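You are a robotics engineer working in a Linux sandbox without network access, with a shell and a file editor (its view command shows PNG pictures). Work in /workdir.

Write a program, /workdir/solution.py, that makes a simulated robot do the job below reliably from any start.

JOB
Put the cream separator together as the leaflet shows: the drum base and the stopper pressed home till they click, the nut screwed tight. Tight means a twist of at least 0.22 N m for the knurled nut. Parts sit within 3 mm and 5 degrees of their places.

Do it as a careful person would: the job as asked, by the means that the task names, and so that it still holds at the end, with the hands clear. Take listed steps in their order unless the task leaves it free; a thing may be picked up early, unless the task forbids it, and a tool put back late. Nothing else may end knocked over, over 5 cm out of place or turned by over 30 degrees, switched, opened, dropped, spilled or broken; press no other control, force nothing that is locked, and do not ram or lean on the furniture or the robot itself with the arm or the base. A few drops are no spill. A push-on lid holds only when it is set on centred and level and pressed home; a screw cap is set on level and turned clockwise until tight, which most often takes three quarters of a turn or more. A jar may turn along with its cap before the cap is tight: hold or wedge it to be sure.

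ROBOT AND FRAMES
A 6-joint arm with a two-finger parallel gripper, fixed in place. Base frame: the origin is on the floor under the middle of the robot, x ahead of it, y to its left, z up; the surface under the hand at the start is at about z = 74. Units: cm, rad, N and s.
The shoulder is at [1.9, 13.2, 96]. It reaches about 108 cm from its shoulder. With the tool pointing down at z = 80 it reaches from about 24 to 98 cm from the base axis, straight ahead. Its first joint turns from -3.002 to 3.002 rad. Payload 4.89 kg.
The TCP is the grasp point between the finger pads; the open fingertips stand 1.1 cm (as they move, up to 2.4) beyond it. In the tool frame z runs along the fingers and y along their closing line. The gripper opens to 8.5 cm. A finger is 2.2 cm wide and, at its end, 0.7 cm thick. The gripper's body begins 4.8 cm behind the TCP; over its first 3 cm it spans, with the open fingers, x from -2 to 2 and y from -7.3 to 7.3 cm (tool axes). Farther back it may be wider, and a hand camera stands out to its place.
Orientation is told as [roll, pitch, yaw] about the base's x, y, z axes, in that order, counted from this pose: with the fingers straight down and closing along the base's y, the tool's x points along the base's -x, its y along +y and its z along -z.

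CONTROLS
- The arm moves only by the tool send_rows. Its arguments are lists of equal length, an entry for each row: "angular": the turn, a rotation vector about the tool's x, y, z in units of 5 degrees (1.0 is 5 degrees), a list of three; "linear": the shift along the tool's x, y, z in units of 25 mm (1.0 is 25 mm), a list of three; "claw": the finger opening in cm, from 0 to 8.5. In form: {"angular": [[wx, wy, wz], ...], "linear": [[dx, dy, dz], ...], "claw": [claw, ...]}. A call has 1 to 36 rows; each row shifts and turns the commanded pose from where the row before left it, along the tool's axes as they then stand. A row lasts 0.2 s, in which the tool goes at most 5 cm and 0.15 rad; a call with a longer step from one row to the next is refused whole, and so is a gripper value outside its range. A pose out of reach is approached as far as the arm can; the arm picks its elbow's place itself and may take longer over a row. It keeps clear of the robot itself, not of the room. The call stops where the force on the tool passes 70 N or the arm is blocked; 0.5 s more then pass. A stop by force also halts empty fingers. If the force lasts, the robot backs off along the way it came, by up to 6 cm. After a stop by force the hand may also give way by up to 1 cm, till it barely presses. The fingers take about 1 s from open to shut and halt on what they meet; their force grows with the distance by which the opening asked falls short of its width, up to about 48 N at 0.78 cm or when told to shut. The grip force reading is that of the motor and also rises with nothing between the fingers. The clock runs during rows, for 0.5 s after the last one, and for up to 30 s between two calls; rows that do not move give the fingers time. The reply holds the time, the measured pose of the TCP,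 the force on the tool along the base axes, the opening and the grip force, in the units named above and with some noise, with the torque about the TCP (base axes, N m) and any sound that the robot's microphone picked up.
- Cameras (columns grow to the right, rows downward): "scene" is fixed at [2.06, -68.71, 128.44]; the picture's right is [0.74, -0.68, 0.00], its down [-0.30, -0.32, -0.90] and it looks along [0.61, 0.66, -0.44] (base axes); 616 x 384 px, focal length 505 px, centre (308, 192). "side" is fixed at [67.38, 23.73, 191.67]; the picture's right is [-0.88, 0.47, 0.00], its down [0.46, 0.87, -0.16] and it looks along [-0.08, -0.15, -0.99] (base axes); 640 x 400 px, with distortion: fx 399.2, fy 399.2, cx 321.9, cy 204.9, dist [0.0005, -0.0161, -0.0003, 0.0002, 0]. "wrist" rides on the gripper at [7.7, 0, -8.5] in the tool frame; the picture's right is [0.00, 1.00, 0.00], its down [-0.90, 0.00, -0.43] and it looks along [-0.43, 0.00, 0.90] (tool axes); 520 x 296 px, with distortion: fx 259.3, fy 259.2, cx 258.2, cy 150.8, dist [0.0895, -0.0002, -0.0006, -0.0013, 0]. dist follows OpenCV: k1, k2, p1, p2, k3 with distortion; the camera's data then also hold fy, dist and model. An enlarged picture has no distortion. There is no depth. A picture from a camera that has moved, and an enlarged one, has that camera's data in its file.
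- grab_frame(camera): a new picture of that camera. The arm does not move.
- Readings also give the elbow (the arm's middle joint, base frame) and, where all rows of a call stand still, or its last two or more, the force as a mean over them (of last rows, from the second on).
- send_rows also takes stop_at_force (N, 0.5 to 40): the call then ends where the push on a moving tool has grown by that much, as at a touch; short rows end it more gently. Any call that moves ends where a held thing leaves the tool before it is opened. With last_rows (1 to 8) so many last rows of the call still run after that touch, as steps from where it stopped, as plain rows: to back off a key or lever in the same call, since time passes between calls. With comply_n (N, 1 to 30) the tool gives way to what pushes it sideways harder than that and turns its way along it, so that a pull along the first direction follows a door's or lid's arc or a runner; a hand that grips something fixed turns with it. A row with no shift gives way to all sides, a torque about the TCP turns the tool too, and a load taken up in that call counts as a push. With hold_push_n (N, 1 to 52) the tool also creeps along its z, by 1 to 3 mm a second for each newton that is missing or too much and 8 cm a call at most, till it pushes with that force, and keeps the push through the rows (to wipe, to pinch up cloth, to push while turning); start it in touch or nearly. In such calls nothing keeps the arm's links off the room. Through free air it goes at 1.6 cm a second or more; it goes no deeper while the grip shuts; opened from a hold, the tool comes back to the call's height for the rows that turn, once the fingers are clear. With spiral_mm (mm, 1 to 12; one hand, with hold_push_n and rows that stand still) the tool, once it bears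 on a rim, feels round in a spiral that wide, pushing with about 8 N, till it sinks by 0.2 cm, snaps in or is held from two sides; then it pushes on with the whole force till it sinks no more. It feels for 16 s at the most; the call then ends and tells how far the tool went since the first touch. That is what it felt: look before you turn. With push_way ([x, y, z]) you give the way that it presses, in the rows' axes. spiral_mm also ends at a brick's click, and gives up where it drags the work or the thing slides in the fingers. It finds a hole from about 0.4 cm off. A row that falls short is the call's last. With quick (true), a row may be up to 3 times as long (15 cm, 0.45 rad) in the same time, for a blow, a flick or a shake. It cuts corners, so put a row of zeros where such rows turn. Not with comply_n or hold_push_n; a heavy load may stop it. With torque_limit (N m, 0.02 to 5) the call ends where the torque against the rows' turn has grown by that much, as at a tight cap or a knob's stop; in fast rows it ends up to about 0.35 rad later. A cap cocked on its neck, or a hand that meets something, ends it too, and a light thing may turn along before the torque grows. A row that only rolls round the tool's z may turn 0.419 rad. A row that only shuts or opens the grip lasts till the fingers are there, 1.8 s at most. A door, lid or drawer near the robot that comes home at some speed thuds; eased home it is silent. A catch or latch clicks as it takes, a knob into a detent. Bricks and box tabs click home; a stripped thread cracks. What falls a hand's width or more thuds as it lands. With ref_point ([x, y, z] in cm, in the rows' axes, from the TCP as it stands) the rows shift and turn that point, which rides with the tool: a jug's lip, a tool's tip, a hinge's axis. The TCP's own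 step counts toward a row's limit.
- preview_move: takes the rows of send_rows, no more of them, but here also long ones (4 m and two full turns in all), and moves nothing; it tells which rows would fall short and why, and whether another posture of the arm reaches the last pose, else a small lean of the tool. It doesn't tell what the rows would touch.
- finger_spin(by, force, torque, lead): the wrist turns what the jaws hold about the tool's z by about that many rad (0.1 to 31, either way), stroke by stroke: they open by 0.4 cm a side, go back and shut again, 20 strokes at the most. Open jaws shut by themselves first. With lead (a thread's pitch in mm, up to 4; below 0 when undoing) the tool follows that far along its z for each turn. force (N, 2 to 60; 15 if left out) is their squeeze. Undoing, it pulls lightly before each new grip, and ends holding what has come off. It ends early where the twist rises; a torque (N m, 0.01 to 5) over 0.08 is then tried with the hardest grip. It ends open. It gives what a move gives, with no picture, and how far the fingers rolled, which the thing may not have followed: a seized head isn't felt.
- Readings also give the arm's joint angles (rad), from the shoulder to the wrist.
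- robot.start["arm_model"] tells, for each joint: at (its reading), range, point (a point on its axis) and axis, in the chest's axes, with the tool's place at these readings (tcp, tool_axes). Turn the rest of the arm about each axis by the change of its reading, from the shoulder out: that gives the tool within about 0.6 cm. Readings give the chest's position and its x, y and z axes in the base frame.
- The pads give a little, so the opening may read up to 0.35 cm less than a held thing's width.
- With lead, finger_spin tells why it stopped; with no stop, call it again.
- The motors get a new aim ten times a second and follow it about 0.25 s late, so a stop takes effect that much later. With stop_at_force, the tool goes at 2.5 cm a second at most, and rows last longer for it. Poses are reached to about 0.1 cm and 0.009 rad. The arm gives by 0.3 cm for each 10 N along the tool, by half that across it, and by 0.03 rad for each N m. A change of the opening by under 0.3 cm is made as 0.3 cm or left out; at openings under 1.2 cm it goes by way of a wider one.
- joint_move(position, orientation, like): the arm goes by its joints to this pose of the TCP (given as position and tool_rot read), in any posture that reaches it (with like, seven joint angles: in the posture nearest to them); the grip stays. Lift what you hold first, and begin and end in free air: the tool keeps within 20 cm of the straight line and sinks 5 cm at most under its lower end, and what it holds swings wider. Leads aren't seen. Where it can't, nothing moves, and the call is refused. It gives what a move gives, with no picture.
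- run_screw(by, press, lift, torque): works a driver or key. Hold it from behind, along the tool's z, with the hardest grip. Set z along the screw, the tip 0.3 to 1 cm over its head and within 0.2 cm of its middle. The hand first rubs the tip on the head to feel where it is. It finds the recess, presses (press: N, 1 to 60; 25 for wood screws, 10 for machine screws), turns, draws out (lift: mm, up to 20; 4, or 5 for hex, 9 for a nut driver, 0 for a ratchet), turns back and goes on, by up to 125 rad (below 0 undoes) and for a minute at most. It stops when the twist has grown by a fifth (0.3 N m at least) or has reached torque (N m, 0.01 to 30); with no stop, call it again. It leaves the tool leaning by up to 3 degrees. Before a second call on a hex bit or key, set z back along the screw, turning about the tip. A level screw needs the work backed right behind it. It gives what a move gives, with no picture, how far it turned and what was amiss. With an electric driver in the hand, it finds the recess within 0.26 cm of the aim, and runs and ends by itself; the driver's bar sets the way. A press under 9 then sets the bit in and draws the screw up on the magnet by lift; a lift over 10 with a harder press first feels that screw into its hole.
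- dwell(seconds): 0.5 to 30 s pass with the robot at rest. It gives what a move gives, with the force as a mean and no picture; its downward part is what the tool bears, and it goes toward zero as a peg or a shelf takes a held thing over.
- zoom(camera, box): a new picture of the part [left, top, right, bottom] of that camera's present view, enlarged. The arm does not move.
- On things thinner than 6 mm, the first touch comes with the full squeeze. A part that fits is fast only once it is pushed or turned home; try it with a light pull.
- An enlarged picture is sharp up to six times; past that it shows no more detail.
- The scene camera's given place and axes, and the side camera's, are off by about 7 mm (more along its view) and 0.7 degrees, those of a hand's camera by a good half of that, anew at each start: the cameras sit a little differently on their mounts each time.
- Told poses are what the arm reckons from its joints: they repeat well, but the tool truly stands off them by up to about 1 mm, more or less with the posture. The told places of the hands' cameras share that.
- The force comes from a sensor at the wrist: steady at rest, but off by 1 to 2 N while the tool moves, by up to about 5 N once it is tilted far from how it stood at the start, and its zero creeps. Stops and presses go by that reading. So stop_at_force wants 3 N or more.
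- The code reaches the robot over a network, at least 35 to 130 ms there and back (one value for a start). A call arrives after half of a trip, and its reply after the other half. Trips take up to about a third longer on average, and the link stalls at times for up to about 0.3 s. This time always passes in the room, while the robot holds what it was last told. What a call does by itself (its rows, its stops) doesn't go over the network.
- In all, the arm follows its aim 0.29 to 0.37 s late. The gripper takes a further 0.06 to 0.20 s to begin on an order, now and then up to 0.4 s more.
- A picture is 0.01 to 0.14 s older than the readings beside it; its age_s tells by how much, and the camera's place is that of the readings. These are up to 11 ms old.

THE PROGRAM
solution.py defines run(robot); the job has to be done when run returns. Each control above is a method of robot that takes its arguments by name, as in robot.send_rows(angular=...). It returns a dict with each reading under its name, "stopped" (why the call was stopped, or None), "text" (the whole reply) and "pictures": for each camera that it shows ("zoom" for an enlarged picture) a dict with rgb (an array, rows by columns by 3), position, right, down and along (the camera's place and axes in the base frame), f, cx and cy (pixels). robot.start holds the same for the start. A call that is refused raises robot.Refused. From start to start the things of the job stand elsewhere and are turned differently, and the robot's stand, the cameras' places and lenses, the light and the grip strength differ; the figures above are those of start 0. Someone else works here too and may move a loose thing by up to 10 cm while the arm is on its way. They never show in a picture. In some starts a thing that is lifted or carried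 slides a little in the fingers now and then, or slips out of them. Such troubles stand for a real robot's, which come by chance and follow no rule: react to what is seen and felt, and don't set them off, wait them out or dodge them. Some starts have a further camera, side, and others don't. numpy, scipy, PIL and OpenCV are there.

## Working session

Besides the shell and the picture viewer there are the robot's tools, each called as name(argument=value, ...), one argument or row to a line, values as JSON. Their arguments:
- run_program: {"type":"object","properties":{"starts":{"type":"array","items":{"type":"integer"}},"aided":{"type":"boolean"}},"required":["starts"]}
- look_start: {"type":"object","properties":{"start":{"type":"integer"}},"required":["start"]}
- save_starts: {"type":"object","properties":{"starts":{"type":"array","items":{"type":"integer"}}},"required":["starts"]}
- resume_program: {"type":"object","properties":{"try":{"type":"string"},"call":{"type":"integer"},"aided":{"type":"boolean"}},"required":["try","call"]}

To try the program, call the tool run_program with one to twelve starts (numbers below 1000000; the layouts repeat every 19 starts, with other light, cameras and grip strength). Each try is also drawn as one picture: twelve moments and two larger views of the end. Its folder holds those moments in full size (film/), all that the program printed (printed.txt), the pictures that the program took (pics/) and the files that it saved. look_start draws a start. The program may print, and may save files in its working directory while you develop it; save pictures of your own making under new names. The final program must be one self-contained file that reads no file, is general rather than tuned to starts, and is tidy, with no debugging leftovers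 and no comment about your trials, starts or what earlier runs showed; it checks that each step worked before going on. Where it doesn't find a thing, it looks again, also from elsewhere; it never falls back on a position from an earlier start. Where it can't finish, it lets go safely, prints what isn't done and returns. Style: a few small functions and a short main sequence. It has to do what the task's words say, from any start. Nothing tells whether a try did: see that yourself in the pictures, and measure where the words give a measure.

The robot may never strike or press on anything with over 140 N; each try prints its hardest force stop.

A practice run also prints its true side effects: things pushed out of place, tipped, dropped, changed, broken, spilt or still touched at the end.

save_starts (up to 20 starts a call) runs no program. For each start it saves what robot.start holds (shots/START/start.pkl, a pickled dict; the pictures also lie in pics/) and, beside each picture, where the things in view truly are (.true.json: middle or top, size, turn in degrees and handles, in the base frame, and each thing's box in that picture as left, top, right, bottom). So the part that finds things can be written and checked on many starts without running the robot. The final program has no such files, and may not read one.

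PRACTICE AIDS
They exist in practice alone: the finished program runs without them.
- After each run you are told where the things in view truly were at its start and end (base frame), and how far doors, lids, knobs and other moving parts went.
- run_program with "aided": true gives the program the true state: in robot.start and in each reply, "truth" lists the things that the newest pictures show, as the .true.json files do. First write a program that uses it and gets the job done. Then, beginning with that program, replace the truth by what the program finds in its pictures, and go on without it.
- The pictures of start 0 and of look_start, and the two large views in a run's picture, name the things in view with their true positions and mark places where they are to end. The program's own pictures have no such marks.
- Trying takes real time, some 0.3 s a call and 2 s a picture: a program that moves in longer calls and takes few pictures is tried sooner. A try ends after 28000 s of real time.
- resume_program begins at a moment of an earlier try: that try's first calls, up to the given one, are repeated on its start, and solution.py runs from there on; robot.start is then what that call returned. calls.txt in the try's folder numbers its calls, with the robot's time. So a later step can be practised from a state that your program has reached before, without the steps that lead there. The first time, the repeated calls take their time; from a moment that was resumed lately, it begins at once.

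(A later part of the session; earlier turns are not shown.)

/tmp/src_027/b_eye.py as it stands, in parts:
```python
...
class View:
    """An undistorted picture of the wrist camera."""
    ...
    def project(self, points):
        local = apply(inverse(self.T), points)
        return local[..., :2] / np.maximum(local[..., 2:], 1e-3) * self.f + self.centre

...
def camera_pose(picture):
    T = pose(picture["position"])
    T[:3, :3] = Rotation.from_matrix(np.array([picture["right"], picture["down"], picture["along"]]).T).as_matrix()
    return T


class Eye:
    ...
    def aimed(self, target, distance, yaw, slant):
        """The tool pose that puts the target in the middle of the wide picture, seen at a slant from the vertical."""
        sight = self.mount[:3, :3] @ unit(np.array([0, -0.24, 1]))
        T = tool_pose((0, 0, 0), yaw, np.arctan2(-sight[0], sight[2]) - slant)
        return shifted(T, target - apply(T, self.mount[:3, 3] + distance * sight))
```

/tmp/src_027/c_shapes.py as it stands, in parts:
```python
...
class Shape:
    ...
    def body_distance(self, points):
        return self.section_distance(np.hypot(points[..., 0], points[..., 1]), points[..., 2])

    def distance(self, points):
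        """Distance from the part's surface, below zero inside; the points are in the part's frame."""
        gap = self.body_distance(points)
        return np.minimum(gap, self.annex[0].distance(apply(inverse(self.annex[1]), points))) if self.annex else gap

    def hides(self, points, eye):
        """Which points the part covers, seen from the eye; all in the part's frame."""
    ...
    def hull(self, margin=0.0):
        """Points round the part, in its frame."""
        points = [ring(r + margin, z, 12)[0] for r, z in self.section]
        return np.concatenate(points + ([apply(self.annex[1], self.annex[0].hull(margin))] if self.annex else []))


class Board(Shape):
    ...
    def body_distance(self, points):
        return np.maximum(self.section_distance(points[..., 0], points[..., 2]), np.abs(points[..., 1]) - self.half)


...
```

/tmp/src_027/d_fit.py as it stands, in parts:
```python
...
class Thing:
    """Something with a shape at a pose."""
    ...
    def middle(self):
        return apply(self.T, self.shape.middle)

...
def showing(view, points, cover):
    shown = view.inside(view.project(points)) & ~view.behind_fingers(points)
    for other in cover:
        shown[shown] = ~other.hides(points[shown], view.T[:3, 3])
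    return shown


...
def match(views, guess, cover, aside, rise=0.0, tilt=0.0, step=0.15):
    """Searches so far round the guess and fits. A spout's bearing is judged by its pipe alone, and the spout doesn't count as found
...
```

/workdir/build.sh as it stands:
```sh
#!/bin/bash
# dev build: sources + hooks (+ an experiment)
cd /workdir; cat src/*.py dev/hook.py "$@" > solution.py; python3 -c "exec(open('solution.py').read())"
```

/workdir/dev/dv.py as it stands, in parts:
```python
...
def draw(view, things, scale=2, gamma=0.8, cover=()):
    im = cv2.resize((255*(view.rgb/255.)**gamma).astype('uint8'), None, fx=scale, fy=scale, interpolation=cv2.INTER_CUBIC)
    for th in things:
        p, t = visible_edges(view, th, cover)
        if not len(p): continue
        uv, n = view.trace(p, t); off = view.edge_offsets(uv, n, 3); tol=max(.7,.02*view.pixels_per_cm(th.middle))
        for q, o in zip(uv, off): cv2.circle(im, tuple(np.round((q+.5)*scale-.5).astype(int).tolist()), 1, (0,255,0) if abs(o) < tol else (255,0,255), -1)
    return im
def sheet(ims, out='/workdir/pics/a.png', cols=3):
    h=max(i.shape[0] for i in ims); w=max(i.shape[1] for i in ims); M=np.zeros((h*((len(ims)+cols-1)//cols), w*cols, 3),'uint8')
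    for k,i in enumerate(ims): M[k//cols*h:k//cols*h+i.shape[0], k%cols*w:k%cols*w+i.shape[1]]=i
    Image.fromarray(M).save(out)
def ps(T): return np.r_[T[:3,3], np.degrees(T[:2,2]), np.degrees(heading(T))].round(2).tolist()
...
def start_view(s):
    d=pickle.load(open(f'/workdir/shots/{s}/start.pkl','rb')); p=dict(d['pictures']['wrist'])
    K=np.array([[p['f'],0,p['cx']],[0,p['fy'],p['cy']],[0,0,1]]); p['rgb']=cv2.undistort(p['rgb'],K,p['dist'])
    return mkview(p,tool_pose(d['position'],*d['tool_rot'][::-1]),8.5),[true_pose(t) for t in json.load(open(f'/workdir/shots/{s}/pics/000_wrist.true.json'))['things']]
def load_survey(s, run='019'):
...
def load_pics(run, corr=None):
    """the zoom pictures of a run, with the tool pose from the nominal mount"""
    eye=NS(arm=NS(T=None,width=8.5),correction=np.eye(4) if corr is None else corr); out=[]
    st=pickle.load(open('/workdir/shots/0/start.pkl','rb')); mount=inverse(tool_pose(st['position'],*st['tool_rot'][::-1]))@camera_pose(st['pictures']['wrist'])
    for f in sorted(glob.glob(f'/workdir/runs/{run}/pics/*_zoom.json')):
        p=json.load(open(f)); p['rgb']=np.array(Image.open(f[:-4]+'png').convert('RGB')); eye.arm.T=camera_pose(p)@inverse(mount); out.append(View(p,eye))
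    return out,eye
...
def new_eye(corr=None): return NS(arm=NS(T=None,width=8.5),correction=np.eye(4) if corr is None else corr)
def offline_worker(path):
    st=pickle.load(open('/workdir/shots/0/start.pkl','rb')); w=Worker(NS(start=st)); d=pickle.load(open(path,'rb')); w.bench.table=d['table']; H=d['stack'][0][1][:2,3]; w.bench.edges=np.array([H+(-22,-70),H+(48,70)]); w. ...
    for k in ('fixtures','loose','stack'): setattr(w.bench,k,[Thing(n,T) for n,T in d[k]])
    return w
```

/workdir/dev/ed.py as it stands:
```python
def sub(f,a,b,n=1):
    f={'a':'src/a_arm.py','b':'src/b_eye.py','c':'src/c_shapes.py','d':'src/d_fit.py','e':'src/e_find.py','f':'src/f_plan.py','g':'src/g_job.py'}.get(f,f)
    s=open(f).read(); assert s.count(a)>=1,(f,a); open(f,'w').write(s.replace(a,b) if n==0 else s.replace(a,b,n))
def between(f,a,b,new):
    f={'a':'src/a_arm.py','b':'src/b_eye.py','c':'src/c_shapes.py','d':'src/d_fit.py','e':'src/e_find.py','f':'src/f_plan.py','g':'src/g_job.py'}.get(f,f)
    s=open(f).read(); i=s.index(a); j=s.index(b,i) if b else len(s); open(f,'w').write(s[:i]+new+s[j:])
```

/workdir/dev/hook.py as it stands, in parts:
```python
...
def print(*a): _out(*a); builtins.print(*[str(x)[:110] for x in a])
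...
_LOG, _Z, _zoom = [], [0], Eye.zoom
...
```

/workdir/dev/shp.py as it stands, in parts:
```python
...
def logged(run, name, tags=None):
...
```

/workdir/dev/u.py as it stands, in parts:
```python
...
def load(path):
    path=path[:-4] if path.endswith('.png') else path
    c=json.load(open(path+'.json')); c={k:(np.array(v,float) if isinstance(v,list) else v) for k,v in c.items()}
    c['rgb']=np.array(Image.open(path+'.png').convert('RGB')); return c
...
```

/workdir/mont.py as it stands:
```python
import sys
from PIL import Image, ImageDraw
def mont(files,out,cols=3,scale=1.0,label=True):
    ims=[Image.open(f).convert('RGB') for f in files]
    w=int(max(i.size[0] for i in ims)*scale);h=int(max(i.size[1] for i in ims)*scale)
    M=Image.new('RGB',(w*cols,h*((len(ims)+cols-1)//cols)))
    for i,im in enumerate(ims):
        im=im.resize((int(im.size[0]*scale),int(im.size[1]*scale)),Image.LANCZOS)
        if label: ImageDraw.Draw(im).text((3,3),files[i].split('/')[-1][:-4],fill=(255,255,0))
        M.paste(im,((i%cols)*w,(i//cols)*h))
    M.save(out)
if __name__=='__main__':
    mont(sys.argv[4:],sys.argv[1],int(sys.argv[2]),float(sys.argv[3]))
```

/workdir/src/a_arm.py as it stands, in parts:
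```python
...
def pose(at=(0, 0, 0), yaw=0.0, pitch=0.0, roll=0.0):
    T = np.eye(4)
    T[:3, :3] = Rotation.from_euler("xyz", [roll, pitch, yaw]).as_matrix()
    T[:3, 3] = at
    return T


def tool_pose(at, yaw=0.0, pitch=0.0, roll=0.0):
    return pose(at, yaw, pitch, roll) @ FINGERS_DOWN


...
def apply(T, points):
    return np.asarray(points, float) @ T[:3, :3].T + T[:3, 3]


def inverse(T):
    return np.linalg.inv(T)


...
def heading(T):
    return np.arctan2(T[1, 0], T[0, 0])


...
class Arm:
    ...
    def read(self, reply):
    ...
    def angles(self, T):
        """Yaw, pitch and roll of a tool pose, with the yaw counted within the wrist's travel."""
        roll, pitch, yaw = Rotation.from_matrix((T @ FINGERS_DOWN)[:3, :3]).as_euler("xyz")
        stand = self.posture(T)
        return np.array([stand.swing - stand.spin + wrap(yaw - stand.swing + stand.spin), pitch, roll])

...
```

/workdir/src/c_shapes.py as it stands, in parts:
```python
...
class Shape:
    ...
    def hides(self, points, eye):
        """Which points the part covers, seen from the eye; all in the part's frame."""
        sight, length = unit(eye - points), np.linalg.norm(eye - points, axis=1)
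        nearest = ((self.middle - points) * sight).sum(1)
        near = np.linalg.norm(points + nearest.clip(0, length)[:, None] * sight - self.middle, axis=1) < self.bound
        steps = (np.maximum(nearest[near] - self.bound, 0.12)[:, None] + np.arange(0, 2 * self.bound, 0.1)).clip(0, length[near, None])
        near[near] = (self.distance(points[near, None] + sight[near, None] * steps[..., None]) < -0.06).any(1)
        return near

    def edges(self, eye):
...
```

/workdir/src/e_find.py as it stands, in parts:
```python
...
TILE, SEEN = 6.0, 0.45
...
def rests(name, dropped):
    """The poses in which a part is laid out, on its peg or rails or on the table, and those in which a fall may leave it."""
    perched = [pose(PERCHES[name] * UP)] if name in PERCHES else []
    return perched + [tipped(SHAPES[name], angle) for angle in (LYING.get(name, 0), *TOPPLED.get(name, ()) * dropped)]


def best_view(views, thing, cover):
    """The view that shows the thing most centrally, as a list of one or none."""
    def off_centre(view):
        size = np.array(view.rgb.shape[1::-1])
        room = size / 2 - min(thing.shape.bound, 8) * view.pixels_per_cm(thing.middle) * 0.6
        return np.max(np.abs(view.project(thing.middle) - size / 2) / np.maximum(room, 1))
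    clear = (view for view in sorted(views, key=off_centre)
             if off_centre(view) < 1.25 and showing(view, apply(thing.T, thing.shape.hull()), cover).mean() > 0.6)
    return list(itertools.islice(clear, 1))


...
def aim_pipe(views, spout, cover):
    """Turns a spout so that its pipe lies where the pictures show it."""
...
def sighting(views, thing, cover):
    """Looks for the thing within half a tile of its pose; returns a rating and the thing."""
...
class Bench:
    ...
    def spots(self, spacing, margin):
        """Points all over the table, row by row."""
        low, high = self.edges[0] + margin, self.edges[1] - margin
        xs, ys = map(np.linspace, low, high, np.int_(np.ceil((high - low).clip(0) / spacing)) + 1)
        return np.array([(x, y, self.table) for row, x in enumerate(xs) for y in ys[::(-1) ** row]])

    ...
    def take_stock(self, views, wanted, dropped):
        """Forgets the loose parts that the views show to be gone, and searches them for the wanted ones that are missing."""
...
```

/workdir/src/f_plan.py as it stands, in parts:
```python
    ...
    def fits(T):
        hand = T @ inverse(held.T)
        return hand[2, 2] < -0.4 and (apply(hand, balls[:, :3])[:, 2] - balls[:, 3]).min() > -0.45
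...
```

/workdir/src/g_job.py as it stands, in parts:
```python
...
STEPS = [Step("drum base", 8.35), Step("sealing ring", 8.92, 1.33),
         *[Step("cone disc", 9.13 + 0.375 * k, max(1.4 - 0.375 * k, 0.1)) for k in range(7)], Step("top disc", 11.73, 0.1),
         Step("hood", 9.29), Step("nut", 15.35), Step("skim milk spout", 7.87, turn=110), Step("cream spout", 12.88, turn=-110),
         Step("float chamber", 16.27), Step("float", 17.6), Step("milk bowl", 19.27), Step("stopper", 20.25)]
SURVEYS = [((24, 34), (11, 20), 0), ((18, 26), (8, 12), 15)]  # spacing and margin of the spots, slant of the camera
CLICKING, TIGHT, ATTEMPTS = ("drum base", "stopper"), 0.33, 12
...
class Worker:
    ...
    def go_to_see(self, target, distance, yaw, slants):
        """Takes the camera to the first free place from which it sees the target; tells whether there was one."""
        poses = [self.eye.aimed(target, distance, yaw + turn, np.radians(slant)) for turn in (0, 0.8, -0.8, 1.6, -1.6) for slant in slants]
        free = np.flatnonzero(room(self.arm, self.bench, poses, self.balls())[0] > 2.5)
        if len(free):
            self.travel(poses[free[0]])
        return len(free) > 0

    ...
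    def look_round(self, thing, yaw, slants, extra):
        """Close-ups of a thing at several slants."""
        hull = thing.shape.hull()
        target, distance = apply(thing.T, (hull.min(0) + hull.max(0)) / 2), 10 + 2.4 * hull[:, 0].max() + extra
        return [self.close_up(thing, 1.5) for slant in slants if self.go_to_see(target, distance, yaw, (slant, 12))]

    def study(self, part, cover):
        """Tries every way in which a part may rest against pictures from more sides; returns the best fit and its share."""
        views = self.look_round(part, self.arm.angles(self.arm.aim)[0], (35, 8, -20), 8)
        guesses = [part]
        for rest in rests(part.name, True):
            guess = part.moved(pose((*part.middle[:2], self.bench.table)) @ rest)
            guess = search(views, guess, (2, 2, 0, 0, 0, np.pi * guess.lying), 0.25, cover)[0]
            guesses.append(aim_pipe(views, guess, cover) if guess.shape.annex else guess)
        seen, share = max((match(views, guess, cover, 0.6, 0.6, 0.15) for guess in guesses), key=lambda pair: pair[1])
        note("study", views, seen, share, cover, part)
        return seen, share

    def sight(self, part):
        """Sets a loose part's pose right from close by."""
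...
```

```bash
cd /workdir; grep -v "^   \(lowered\|pressed\|on \)" runs/029_start48/notes.txt | cut -c1-170 | awk 'NR<8 || NR>48'; head -5 runs/029_start42/notes.txt | cut -c1-200; tail -16 runs/029_start42/notes.txt | cut -c1-170
```

```text
   calibrate 12 [-0.0278, -0.0922, -0.0358, 0.0068, -0.0041, 0.002, -0.467, -0.3137, 0.017] 0.07
   calibrate 12 [0.0015, 0.0119, -0.0055, 0.0003, -0.0, -0.0002, -0.0007, 0.0002, -0.0061] 0.06
   calibrate 12 [0.0002, 0.0006, -0.0009, 0.0, -0.0, 0.0, -0.0, 0.0001, -0.0002] 0.06
corr [-0.0261, -0.0797, -0.0422, 0.0072, -0.0041, 0.0018] housing [59.06, -10.01, 74.01, -0.0, -0.0, -0.12] loose 18 edges [-21.0, -69.0, 48.0, 70.0] t 115.8
#1 sight drum base 0.89 d [-0.07, -0.01, 0.07] rot [0.0, -0.0, -0.0]
#2 hold drum base 0.89 d [0.06, 0.0, -0.01] rot [0.2, -0.1, 0.0]
#3 hold drum base 0.84 d [-0.05, -0.02, 0.02] rot [0.0, 0.1, 0.0]
#50 inspect top disc 0.86 d [0.0, -0.02, 0.1] rot [0.2, 0.6, -0.0]
#51 sight hood 0.91 d [-0.07, -0.04, 0.06] rot [0.0, 0.0, -0.0]
#52 hold hood 0.89 d [-0.05, -0.02, -0.02] rot [0.1, -0.1, 0.0]
#53 hold hood 0.93 d [-0.01, -0.03, 0.04] rot [-0.1, -0.0, -0.0]
#55 inspect hood 0.96 d [0.02, 0.04, 0.05] rot [-0.0, -0.1, -0.0]
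#56 sight nut 0.95 d [-0.1, 0.0, 0.01] rot [0.0, -0.0, 0.0]
#57 hold nut 0.99 d [-0.03, 0.02, 0.09] rot [0.3, -0.2, -0.0]
#58 hold nut 0.95 d [-0.03, 0.01, 0.01] rot [0.2, 0.0, 0.0]
   nut on 0.92 [t564 F[0.6, 0.5, 1.3] w3.38 5: touch; the commanded pose now lies on the row's ]
   spun 0.54 [t636 F[0.3, 0.2, 0.0] w5.08  ['fingers rolled: 18.326', 'strokes: 7']]
   spun 0.30 [t704 F[0.1, 1.2, 0.4] w5.08  ['fingers rolled: 15.708', 'strokes: 6']]
   spun 0.31 [t731 F[0.5, 1.2, 0.4] w5.00 the twist at the wrist rose to the torque asked fo ['fingers rolled: 1.85', 'strokes: 3']]
#60 inspect nut 0.94 d [-0.03, 0.03, 0.07] rot [0.7, -0.2, -0.0]
#61 sight skim milk spout 0.90 d [-0.09, -0.01, 0.09] rot [-0.0, -0.0, 0.2]
#62 hold skim milk spout 0.92 d [0.09, -0.04, 0.02] rot [-0.1, -0.2, -0.9]
#63 hold skim milk spout 0.91 d [0.03, -0.03, 0.01] rot [-0.1, -0.2, -0.1]
#65 inspect skim milk spout 0.89 d [0.07, -0.01, 0.12] rot [-0.1, -0.2, -0.5]
#66 sight cream spout 0.92 d [-0.13, 0.02, 0.07] rot [-0.0, -0.0, 0.0]
#67 hold cream spout 0.87 d [0.02, 0.0, 0.02] rot [-0.2, -0.0, -0.0]
#68 hold cream spout 0.88 d [-0.0, 0.03, -0.04] rot [0.1, -0.1, 0.0]
#70 inspect cream spout 0.88 d [0.09, -0.0, -0.03] rot [0.1, -0.2, 0.3]
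#71 sight float chamber 0.95 d [-0.09, 0.02, 0.09] rot [0.0, -0.0, 0.0]
#72 hold float chamber 0.94 d [0.01, 0.06, -0.05] rot [0.0, -0.1, -0.0]
#73 hold float chamber 0.92 d [0.01, -0.02, 0.01] rot [-0.0, -0.1, -0.0]
#75 inspect float chamber 0.94 d [0.07, 0.01, -0.02] rot [0.1, -0.2, 0.0]
#76 sight float 0.92 d [-0.1, 0.06, 0.04] rot [0.0, -0.0, 0.0]
#77 hold float 0.94 d [-0.04, -0.04, 0.06] rot [0.1, -0.0, -0.0]
#78 hold float 0.94 d [0.03, -0.0, 0.01] rot [0.1, -0.1, 0.0]
#80 inspect float 0.96 d [0.02, -0.01, -0.02] rot [0.6, 0.0, -0.0]
#81 sight milk bowl 0.98 d [-0.1, 0.05, 0.06] rot [-0.0, -0.0, 0.0]
#82 hold milk bowl 0.96 d [0.0, 0.26, -0.04] rot [-0.1, 0.0, -0.0]
#83 hold milk bowl 0.97 d [0.03, 0.0, 0.01] rot [-0.0, 0.0, -0.0]
#85 inspect milk bowl 0.97 d [0.05, -0.06, 0.0] rot [-0.1, -0.0, 0.0]
#86 sight stopper 0.04 d [0.19, 1.15, -0.0] rot [-0.0, -0.0, 2.2]
#89 study stopper 0.06 d [-0.14, 1.62, 0.41] rot [7.4, 9.2, -7.8]
   trouble [t951 F[-0.1, -0.1, 1.1] w3.67  ]
Going over it again, as the stopper is not where it was.
#90 sight stopper 0.54 d [-0.13, -0.08, -0.01] rot [-0.0, -0.0, 0.3]
#93 study stopper 0.63 d [0.03, -0.16, -0.49] rot [-0.5, -2.8, 0.4]
#94 hold stopper 0.73 d [-0.08, 0.08, -0.17] rot [-0.6, -0.7, 0.1]
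#95 hold stopper 0.77 d [-0.35, 0.25, 0.17] rot [2.8, 2.8, -0.0]
   in hand 0.22 [t1158 F[0.7, -0.1, 19.7] w2.30  ]
   click 15 0.05 [t1172 F[0.0, 1.5, 13.4] w0.00  ]
   click 25 -0.06 [t1174 F[-2.7, 2.3, 24.7] w0.00  ['heard: snap']]
#95 inspect stopper 0.00 d [0.0, 0.0, 0.0] rot [0.0, -0.0, 0.0]
#95 inspect stopper 0.00 d [0.0, 0.0, 0.0] rot [0.0, -0.0, 0.0]
#97 inspect skim milk spout 0.85 d [0.04, 0.03, 0.08] rot [0.1, -0.1, -0.7]
#99 inspect cream spout 0.88 d [0.09, -0.04, -0.01] rot [-0.3, -0.1, 0.4]
#101 inspect milk bowl 0.97 d [-0.0, 0.1, -0.01] rot [-0.0, -0.2, 0.0]
The separator is put together.
   calibrate 12 [-0.0971, -0.013, -0.8855, 0.0048, -0.01, 0.0027, -0.3085, -0.1894, 0.0227] 0.03
   calibrate 12 [0.0051, 0.0074, -0.0015, 0.0002, -0.0001, -0.0001, -0.0001, -0.0, -0.0041] 0.02
   calibrate 12 [0.0, 0.0004, -0.0005, 0.0, -0.0, -0.0, 0.0, 0.0, -0.0] 0.02
corr [-0.0919, -0.0052, -0.8874, 0.005, -0.0101, 0.0026] housing [68.98, -10.02, 74.02, 0.0, 0.0, -0.21] loose 18 edges [-23.0, -88.0, 48.0, 70.0] t 109.8
#1 sight drum base 0.89 d [0.06, 0.01, 0.06] rot [0.0, 0.0, -0.0]
#83 sight milk bowl 0.98 d [0.05, 0.03, 0.03] rot [-0.0, 0.0, 0.0]
#84 hold milk bowl 0.97 d [-0.13, -0.08, -0.01] rot [-0.1, 0.3, -0.0]
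#85 hold milk bowl 0.97 d [-0.01, 0.0, -0.01] rot [-0.0, 0.1, -0.0]
   lowered 0.21 [t913 F[-0.1, -0.1, 1.8] w0.29  ]
#87 inspect milk bowl 0.96 d [0.09, -0.01, -0.02] rot [-0.2, -0.1, -0.0]
#88 sight stopper 0.64 d [-0.2, -0.09, -0.01] rot [-0.0, -0.0, -1.6]
#91 study stopper 0.65 d [-0.15, -0.18, 0.4] rot [-8.4, 5.9, -1.1]
#92 hold stopper 0.87 d [0.07, -0.08, 0.35] rot [-2.2, -1.3, -0.2]
#93 hold stopper 0.89 d [-0.08, 0.11, -0.06] rot [-0.1, 0.0, 0.0]
   lowered 0.14 [t965 F[1.2, -0.6, 0.6] w2.37 19: touch; the commanded pose now lies on the row' ]
   in hand -0.19 [t967 F[3.2, -0.4, 21.2] w2.37  ['heard: snap']]
#95 inspect stopper 0.91 d [0.18, -0.15, -0.06] rot [-0.4, -0.1, -0.0]
#97 inspect skim milk spout 0.90 d [-0.11, 0.05, -0.02] rot [0.5, 0.2, -0.3]
#99 inspect cream spout 0.90 d [-0.18, -0.07, 0.08] rot [0.4, 0.4, 1.1]
#101 inspect milk bowl 0.96 d [0.14, -0.09, -0.03] rot [-0.1, -0.0, 0.0]
The separator is put together.
```

View /workdir/runs/029_start48/film.png

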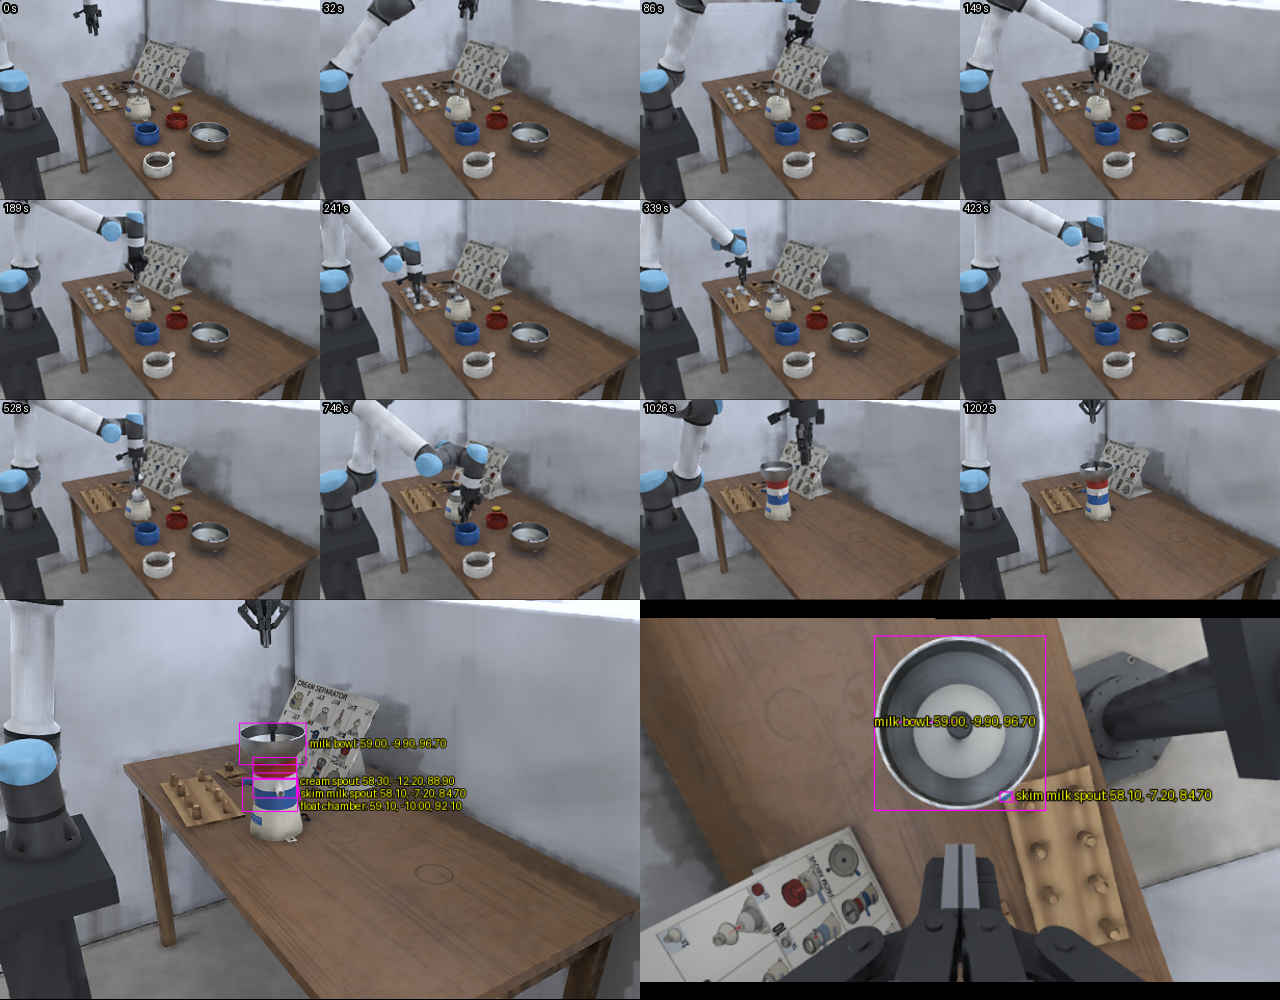

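```bash
cd /workdir && python3 mont.py pics/a.png 3 0.62 runs/029_start48/d086.jpg runs/029_start48/d09[0-5].jpg runs/029_start42/d08[89].jpg runs/029_start42/d09[0-2].jpg; python3 - <<'E'
exec(open('dev/dv.py').read())
d=pickle.load(open('runs/029_start48/bench.pkl','rb')); print([ps(T) for n,T in d['loose'] if n=='stopper'])
for r in ('48','42'):
  for e in pickle.load(open(f'runs/029_start{r}/fits.pkl','rb')):
    if e[1]=='stopper': print(r,e[0],ps(e[2]),round(e[5],2))
E
```

```text
[[50.52, -21.59, 74.58, 5.85, -56.74, -84.12]]
48 sight [50.71, -20.44, 74.58, 7.98, -56.48, -81.96] 0.04
48 study [50.38, -19.96, 74.99, -1.69, -57.22, 163.41] 0.06
48 sight [70.92, 36.14, 74.57, 44.34, -35.88, -38.98] 0.54
48 study [71.08, 36.06, 74.09, 44.09, -35.74, -29.16] 0.63
48 hold [71.01, 36.15, 77.96, 44.03, -35.6, -30.18] 0.73
48 hold [58.75, -9.79, 101.93, 2.89, -2.94, -39.31] 0.77
48 inspect [59.06, -10.01, 94.26, -0.0, -0.0, -0.12] 0.0
48 inspect [59.06, -10.01, 94.26, -0.0, -0.0, -0.12] 0.0
42 sight [67.0, 36.05, 74.58, -29.42, 48.87, 121.05] 0.64
42 study [67.05, 35.96, 74.99, -29.49, 49.1, -157.24] 0.65
42 hold [67.13, 35.8, 79.3, -29.35, 49.19, -141.89] 0.87
42 hold [68.88, -9.84, 101.77, 0.09, 0.27, 122.54] 0.89
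42 inspect [69.16, -10.16, 94.21, -0.07, 0.37, -0.21] 0.91
```

View /workdir/pics/a.png

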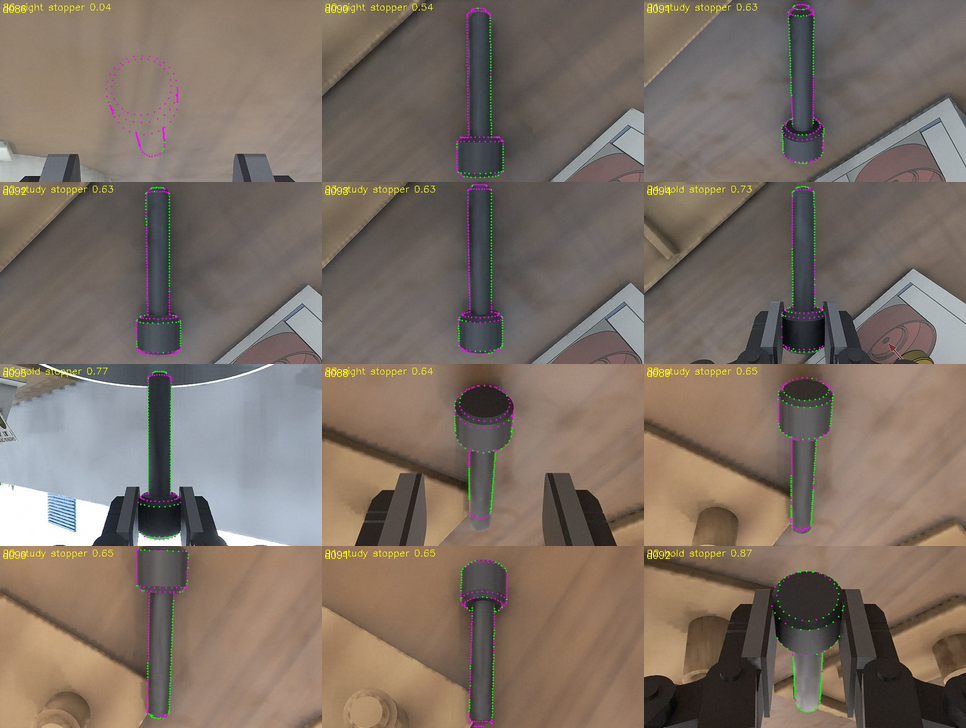

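```bash
cd /workdir && cat > dev/z1.py <<'E'
"""ratings of the stopper candidates in the first survey"""
exec(open('dev/dv.py').read())
def survey_views(run):
    d=pickle.load(open(run+'/bench.pkl','rb')); eye=new_eye(d['corr']); views=[]
    st=pickle.load(open('/workdir/shots/0/start.pkl','rb')); mount=inverse(tool_pose(st['position'],*st['tool_rot'][::-1]))@camera_pose(st['pictures']['wrist'])
    for f in sorted(glob.glob(run+'/pics/*_zoom.json'))[:30]:
        p=json.load(open(f))
        if abs(p['f']/259.3-1/0.6)>0.15:
            if views: break
            continue
        p['rgb']=np.array(Image.open(f[:-4]+'png').convert('RGB')); eye.arm.T=camera_pose(p)@inverse(mount); views.append(View(p,eye))
    return d,views
if __name__=='__main__':
  ims=[]
  for run in sys.argv[1:]:
    w=offline_worker(run+'/bench.pkl'); d,views=survey_views(run); b=w.bench
    known=[t for t in b.things if t.name!='stopper']; rest=rests('stopper',False)[0]
    rated=sorted([sighting(views,Thing('stopper',pose(t)@rest),known) for t in b.spots(TILE,2)],key=lambda p:-p[0]); out=[]
    for r,t in rated:
        if r>0.2 and not any(np.linalg.norm(t.middle-u.middle)<4 for _,u in out): out.append((r,t))
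    print(run,len(views),[(round(r,2),t.middle[:2].round().tolist()) for r,t in out[:3]])
    for r,t in out[:2]:
        v=best_view(views,t,known)
        if v:
            u=np.int_(v[0].project(t.middle)); im=draw(v[0],[t],2,cover=known); im=np.pad(im,((100,100),(100,100),(0,0)))[2*u[1]:2*u[1]+200,2*u[0]:2*u[0]+200].copy(); cv2.putText(im,'%s %.2f'%(run[-2:],r),(4,16),0,.5,(255,255,0),1); ims.append(im)
  sheet(ims,cols=6)
E
time python3 dev/z1.py runs/029_start48 runs/029_start42 runs/027_start{4,5,10,13,14,15,16} runs/026_start{6,7,8,9,11,12,17}
```

```text
runs/029_start48 12 [(np.float64(0.5), [51.0, -26.0]), (np.float64(0.3), [108.0, -28.0]), (np.float64(0.3), [37.0, -19.0])]
runs/029_start42 12 [(np.float64(0.64), [65.0, 40.0]), (np.float64(0.45), [62.0, -7.0]), (np.float64(0.33), [117.0, -12.0])]
runs/027_start4 12 [(np.float64(0.54), [65.0, 39.0]), (np.float64(0.31), [117.0, -24.0]), (np.float64(0.29), [106.0, 61.0])]
runs/027_start5 12 [(np.float64(0.63), [65.0, 9.0]), (np.float64(0.37), [53.0, -29.0]), (np.float64(0.33), [107.0, -60.0])]
runs/027_start10 12 [(np.float64(0.63), [74.0, 33.0]), (np.float64(0.34), [107.0, 55.0]), (np.float64(0.31), [107.0, -61.0])]
runs/027_start13 12 [(np.float64(0.68), [67.0, 38.0]), (np.float64(0.41), [31.0, -7.0]), (np.float64(0.41), [31.0, 10.0])]
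runs/027_start14 12 [(np.float64(0.57), [77.0, 9.0]), (np.float64(0.33), [107.0, 30.0]), (np.float64(0.29), [107.0, -62.0])]
runs/027_start15 12 [(np.float64(0.62), [80.0, 14.0]), (np.float64(0.33), [112.0, -18.0]), (np.float64(0.31), [112.0, -51.0])]
runs/027_start16 12 [(np.float64(0.68), [65.0, 53.0]), (np.float64(0.47), [41.0, -14.0]), (np.float64(0.43), [66.0, 59.0])]
runs/026_start6 12 [(np.float64(0.71), [50.0, 52.0]), (np.float64(0.33), [107.0, 53.0]), (np.float64(0.29), [77.0, -71.0])]
runs/026_start7 12 [(np.float64(0.58), [68.0, 49.0]), (np.float64(0.37), [51.0, -18.0]), (np.float64(0.33), [107.0, -65.0])]
runs/026_start8 12 [(np.float64(0.69), [73.0, 3.0]), (np.float64(0.43), [54.0, -28.0]), (np.float64(0.36), [117.0, -22.0])]
runs/026_start9 12 [(np.float64(0.62), [66.0, 48.0]), (np.float64(0.26), [107.0, 52.0]), (np.float64(0.25), [77.0, -71.0])]
runs/026_start11 12 [(np.float64(0.35), [77.0, 34.0]), (np.float64(0.32), [112.0, 52.0]), (np.float64(0.23), [105.0, 71.0])]
runs/026_start12 12 [(np.float64(0.68), [71.0, 15.0]), (np.float64(0.32), [89.0, -81.0]), (np.float64(0.32), [117.0, -28.0])]
runs/026_start17 12 [(np.float64(0.68), [64.0, -2.0]), (np.float64(0.37), [122.0, -22.0]), (np.float64(0.32), [122.0, -26.0])]
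real	2m56.408s
user	2m56.123s
sys	0m0.310s
```

View /workdir/pics/a.png

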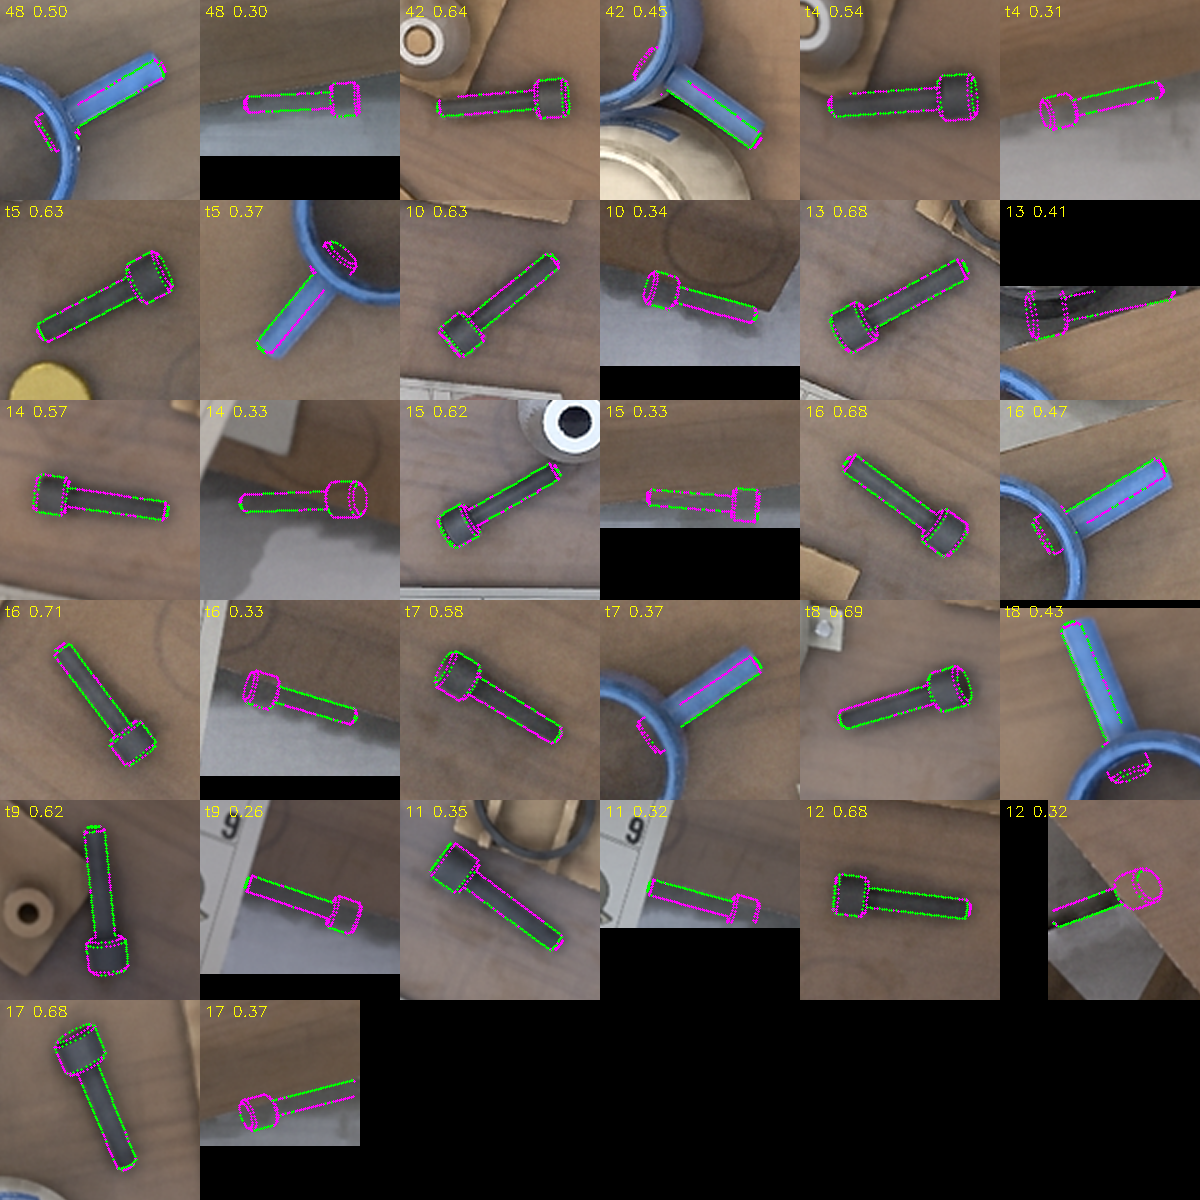

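```bash
cd /workdir && cp -r src /tmp/src_029 && cat > /tmp/e.py <<'E'
exec(open('dev/ed.py').read())
sub('c','''        near[near] = (self.distance(points[near, None] + sight[near, None] * steps[..., None]) < -0.06).any(1)
        return near
''','''        near[near] = (self.body_distance(points[near, None] + sight[near, None] * steps[..., None]) < -0.06).any(1)
        if self.annex:
            back = inverse(self.annex[1])
            near |= self.annex[0].hides(apply(back, points), apply(back, eye))
        return near
''')
sub('g','''        poses = [self.eye.aimed(target, distance, yaw + turn, np.radians(slant)) for turn in (0, 0.8, -0.8, 1.6, -1.6) for slant in slants]
''','''        poses = [self.eye.aimed(target, distance + farther, yaw + turn, np.radians(slant))
                 for turn in (0, 0.8, -0.8, 1.6, -1.6) for farther in (0, 3) for slant in slants]
''')
sub('g','''        views = self.look_round(part, self.arm.angles(self.arm.aim)[0], (35, 8, -20), 8)
''','''        yaw = self.arm.angles(self.arm.aim)[0]
        views = self.look_round(part, yaw, (35, -10), 8) + self.look_round(part, yaw - np.copysign(1.4, yaw), (30,), 8)
''')
sub('g',"((18, 26), (8, 12), 15)]","((18, 26), (8, 12), 15), ((18, 26), (14, 25), -15)]")
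E
python3 /tmp/e.py; time python3 dev/z1.py runs/029_start48 runs/029_start42 runs/027_start16 runs/026_start8
cat > dev/z2.py <<'E'
"""refit the logged spout sightings with the present code"""
exec(open('dev/shp.py').read())
for run in sys.argv[1:]:
  for n in ('skim milk spout','cream spout'):
    out=[]
    for e in logged(run,n):
        g=aim_pipe(e.views,e.thing,e.cover) if e.tag=='inspect' else e.thing
        s,sh=match(e.views,g,e.cover,0.45,0.15); out.append('%s %.2f>%.2f %.0f>%.0f'%(e.tag[:4],e.share,sh,np.degrees(heading(e.thing.T)),np.degrees(heading(s.T))))
    print(run,n[:5],' | '.join(out))
E
python3 dev/z2.py 029_start48 029_start42 027_start10 027_start13
```

```text
runs/029_start48 12 [(np.float64(0.55), [51.0, -26.0]), (np.float64(0.3), [108.0, -28.0]), (np.float64(0.3), [37.0, -19.0])]
runs/029_start42 12 [(np.float64(0.64), [65.0, 40.0]), (np.float64(0.59), [61.0, -7.0]), (np.float64(0.33), [117.0, -12.0])]
runs/027_start16 12 [(np.float64(0.68), [65.0, 53.0]), (np.float64(0.58), [41.0, -14.0]), (np.float64(0.43), [66.0, 59.0])]
runs/026_start8 12 [(np.float64(0.69), [73.0, 3.0]), (np.float64(0.36), [117.0, -22.0]), (np.float64(0.34), [85.0, -80.0])]
029_start48 skim  sigh 0.90>0.92 96>96 | hold 0.92>0.92 95>95 | hold 0.91>0.91 110>110 | insp 0.89>0.89 109>109 | insp 0.85>0.85 109>109
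029_start48 cream sigh 0.92>0.92 19>19 | hold 0.87>0.87 19>19 | hold 0.88>0.88 -110>-110 | insp 0.88>0.89 -110>-110 | insp 0.88>0.88 -110>-110
029_start42 skim  sigh 0.94>0.94 58>58 | hold 0.90>0.90 59>59 | hold 0.91>0.91 110>110 | insp 0.88>0.88 109>109 | insp 0.90>0.90 109>109
029_start42 cream sigh 0.91>0.91 -29>-29 | hold 0.90>0.90 -29>-29 | hold 0.91>0.90 -110>-110 | insp 0.87>0.87 -108>-108 | insp 0.86>0.86 -109>-109 | insp 0.90>0.91 -109>-109
027_start10 skim  sigh 0.96>0.95 96>96 | hold 0.86>0.86 96>96 | hold 0.88>0.88 110>110 | insp 0.87>0.87 107>107 | insp 0.86>0.86 110>110
027_start10 cream sigh 0.93>0.93 19>19 | hold 0.92>0.92 19>19 | hold 0.91>0.91 -110>-110 | insp 0.72>0.81 115>-110 | insp 0.84>0.85 -84>-84 | insp 0.77>0.84 109>-110 | insp 0.86>0.86 -84>-84 | insp 0.72>0.82 117>-108 | insp 0.85>0.85 -83>-83 | insp 0.73>0.78 117>-107 | insp 0.83>0.84 -84>-84 | insp 0.65>0.82 117>-109
027_start13 skim  sigh 0.94>0.95 51>51 | hold 0.96>0.95 51>51 | hold 0.96>0.96 109>109 | insp 0.87>0.87 110>110 | insp 0.89>0.89 112>112 | insp 0.89>0.91 111>111
027_start13 cream sigh 0.89>0.89 -175>-175 | hold 0.91>0.91 -176>-176 | hold 0.93>0.93 -110>-110 | insp 0.80>0.80 -110>-110 | insp 0.52>0.92 -110>-124 | insp 0.35>0.94 -116>-123
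real	0m45.168s
user	0m45.115s
sys	0m0.214s
```

```bash
cd /workdir && cat > /tmp/e.py <<'E'
exec(open('dev/ed.py').read())
sub('e','''    clear = (view for view in sorted(views, key=off_centre)
             if off_centre(view) < 1.25 and showing(view, apply(thing.T, thing.shape.hull()), cover).mean() > 0.6)
''','''    skin = apply(thing.T, thing.shape.skin[::len(thing.shape.skin) // 100 + 1])
    clear = (view for view in sorted(views, key=off_centre) if off_centre(view) < 1.25 and showing(view, skin, cover).mean() > 0.65)
''')
E
python3 /tmp/e.py; python3 dev/z1.py runs/029_start48 runs/029_start42 runs/027_start16 runs/026_start8
cat > dev/z3.py <<'E'
"""take stock again from a run's survey and compare with the logged bench"""
__name__='x'
exec(open('dev/z1.py').read())
for run in sys.argv[1:]:
    w=offline_worker(run+'/bench.pkl'); d,views=survey_views(run); b=w.bench; old=b.loose; b.loose=[]; b.fixtures=[f for f in b.fixtures if f.name=='leaflet']
    t=time.time(); b.take_stock(views,[s.name for s in STEPS],False)
    print(run,len(b.loose),'%.0fs'%(time.time()-t),'differ:',[(p.name,p.middle.round(1).tolist()) for p in b.loose if not any(o.name==p.name and np.linalg.norm(o.middle-p.middle)<.6 for o in old)],'missing',[o.name for o in old if not any(o.name==p.name and np.linalg.norm(o.middle-p.middle)<.6 for p in b.loose)])
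E
(python3 dev/z3.py runs/029_start48 runs/027_start{4,5,10,13,14,15} > /tmp/o1 &  python3 dev/z3.py runs/029_start42 runs/026_start{6,7,8,9,11,12,17} > /tmp/o2; wait); cat /tmp/o1 /tmp/o2
```

```text
runs/029_start48 12 [(np.float64(0.3), [108.0, -28.0]), (np.float64(0.3), [37.0, -19.0]), (np.float64(0.29), [107.0, 49.0])]
runs/029_start42 12 [(np.float64(0.64), [65.0, 40.0]), (np.float64(0.34), [61.0, -6.0]), (np.float64(0.33), [117.0, -12.0])]
runs/027_start16 12 [(np.float64(0.68), [65.0, 53.0]), (np.float64(0.43), [66.0, 59.0]), (np.float64(0.37), [106.0, 65.0])]
runs/026_start8 12 [(np.float64(0.69), [73.0, 3.0]), (np.float64(0.36), [117.0, -22.0]), (np.float64(0.34), [85.0, -80.0])]
runs/029_start48 17 47s differ: [] missing ['stopper']
runs/027_start4 18 30s differ: [] missing []
runs/027_start5 18 39s differ: [] missing []
runs/027_start10 18 34s differ: [] missing []
runs/027_start13 18 34s differ: [] missing []
runs/027_start14 18 35s differ: [] missing []
runs/027_start15 18 38s differ: [] missing []
runs/029_start42 18 31s differ: [] missing []
runs/026_start6 18 37s differ: [] missing []
runs/026_start7 18 36s differ: [] missing []
runs/026_start8 18 32s differ: [] missing []
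runs/026_start9 18 32s differ: [] missing []
runs/026_start11 17 39s differ: [] missing []
runs/026_start12 18 29s differ: [] missing []
runs/026_start17 18 33s differ: [] missing []
```

```bash
cd /workdir && ./build.sh
```

```text
(no output)
```

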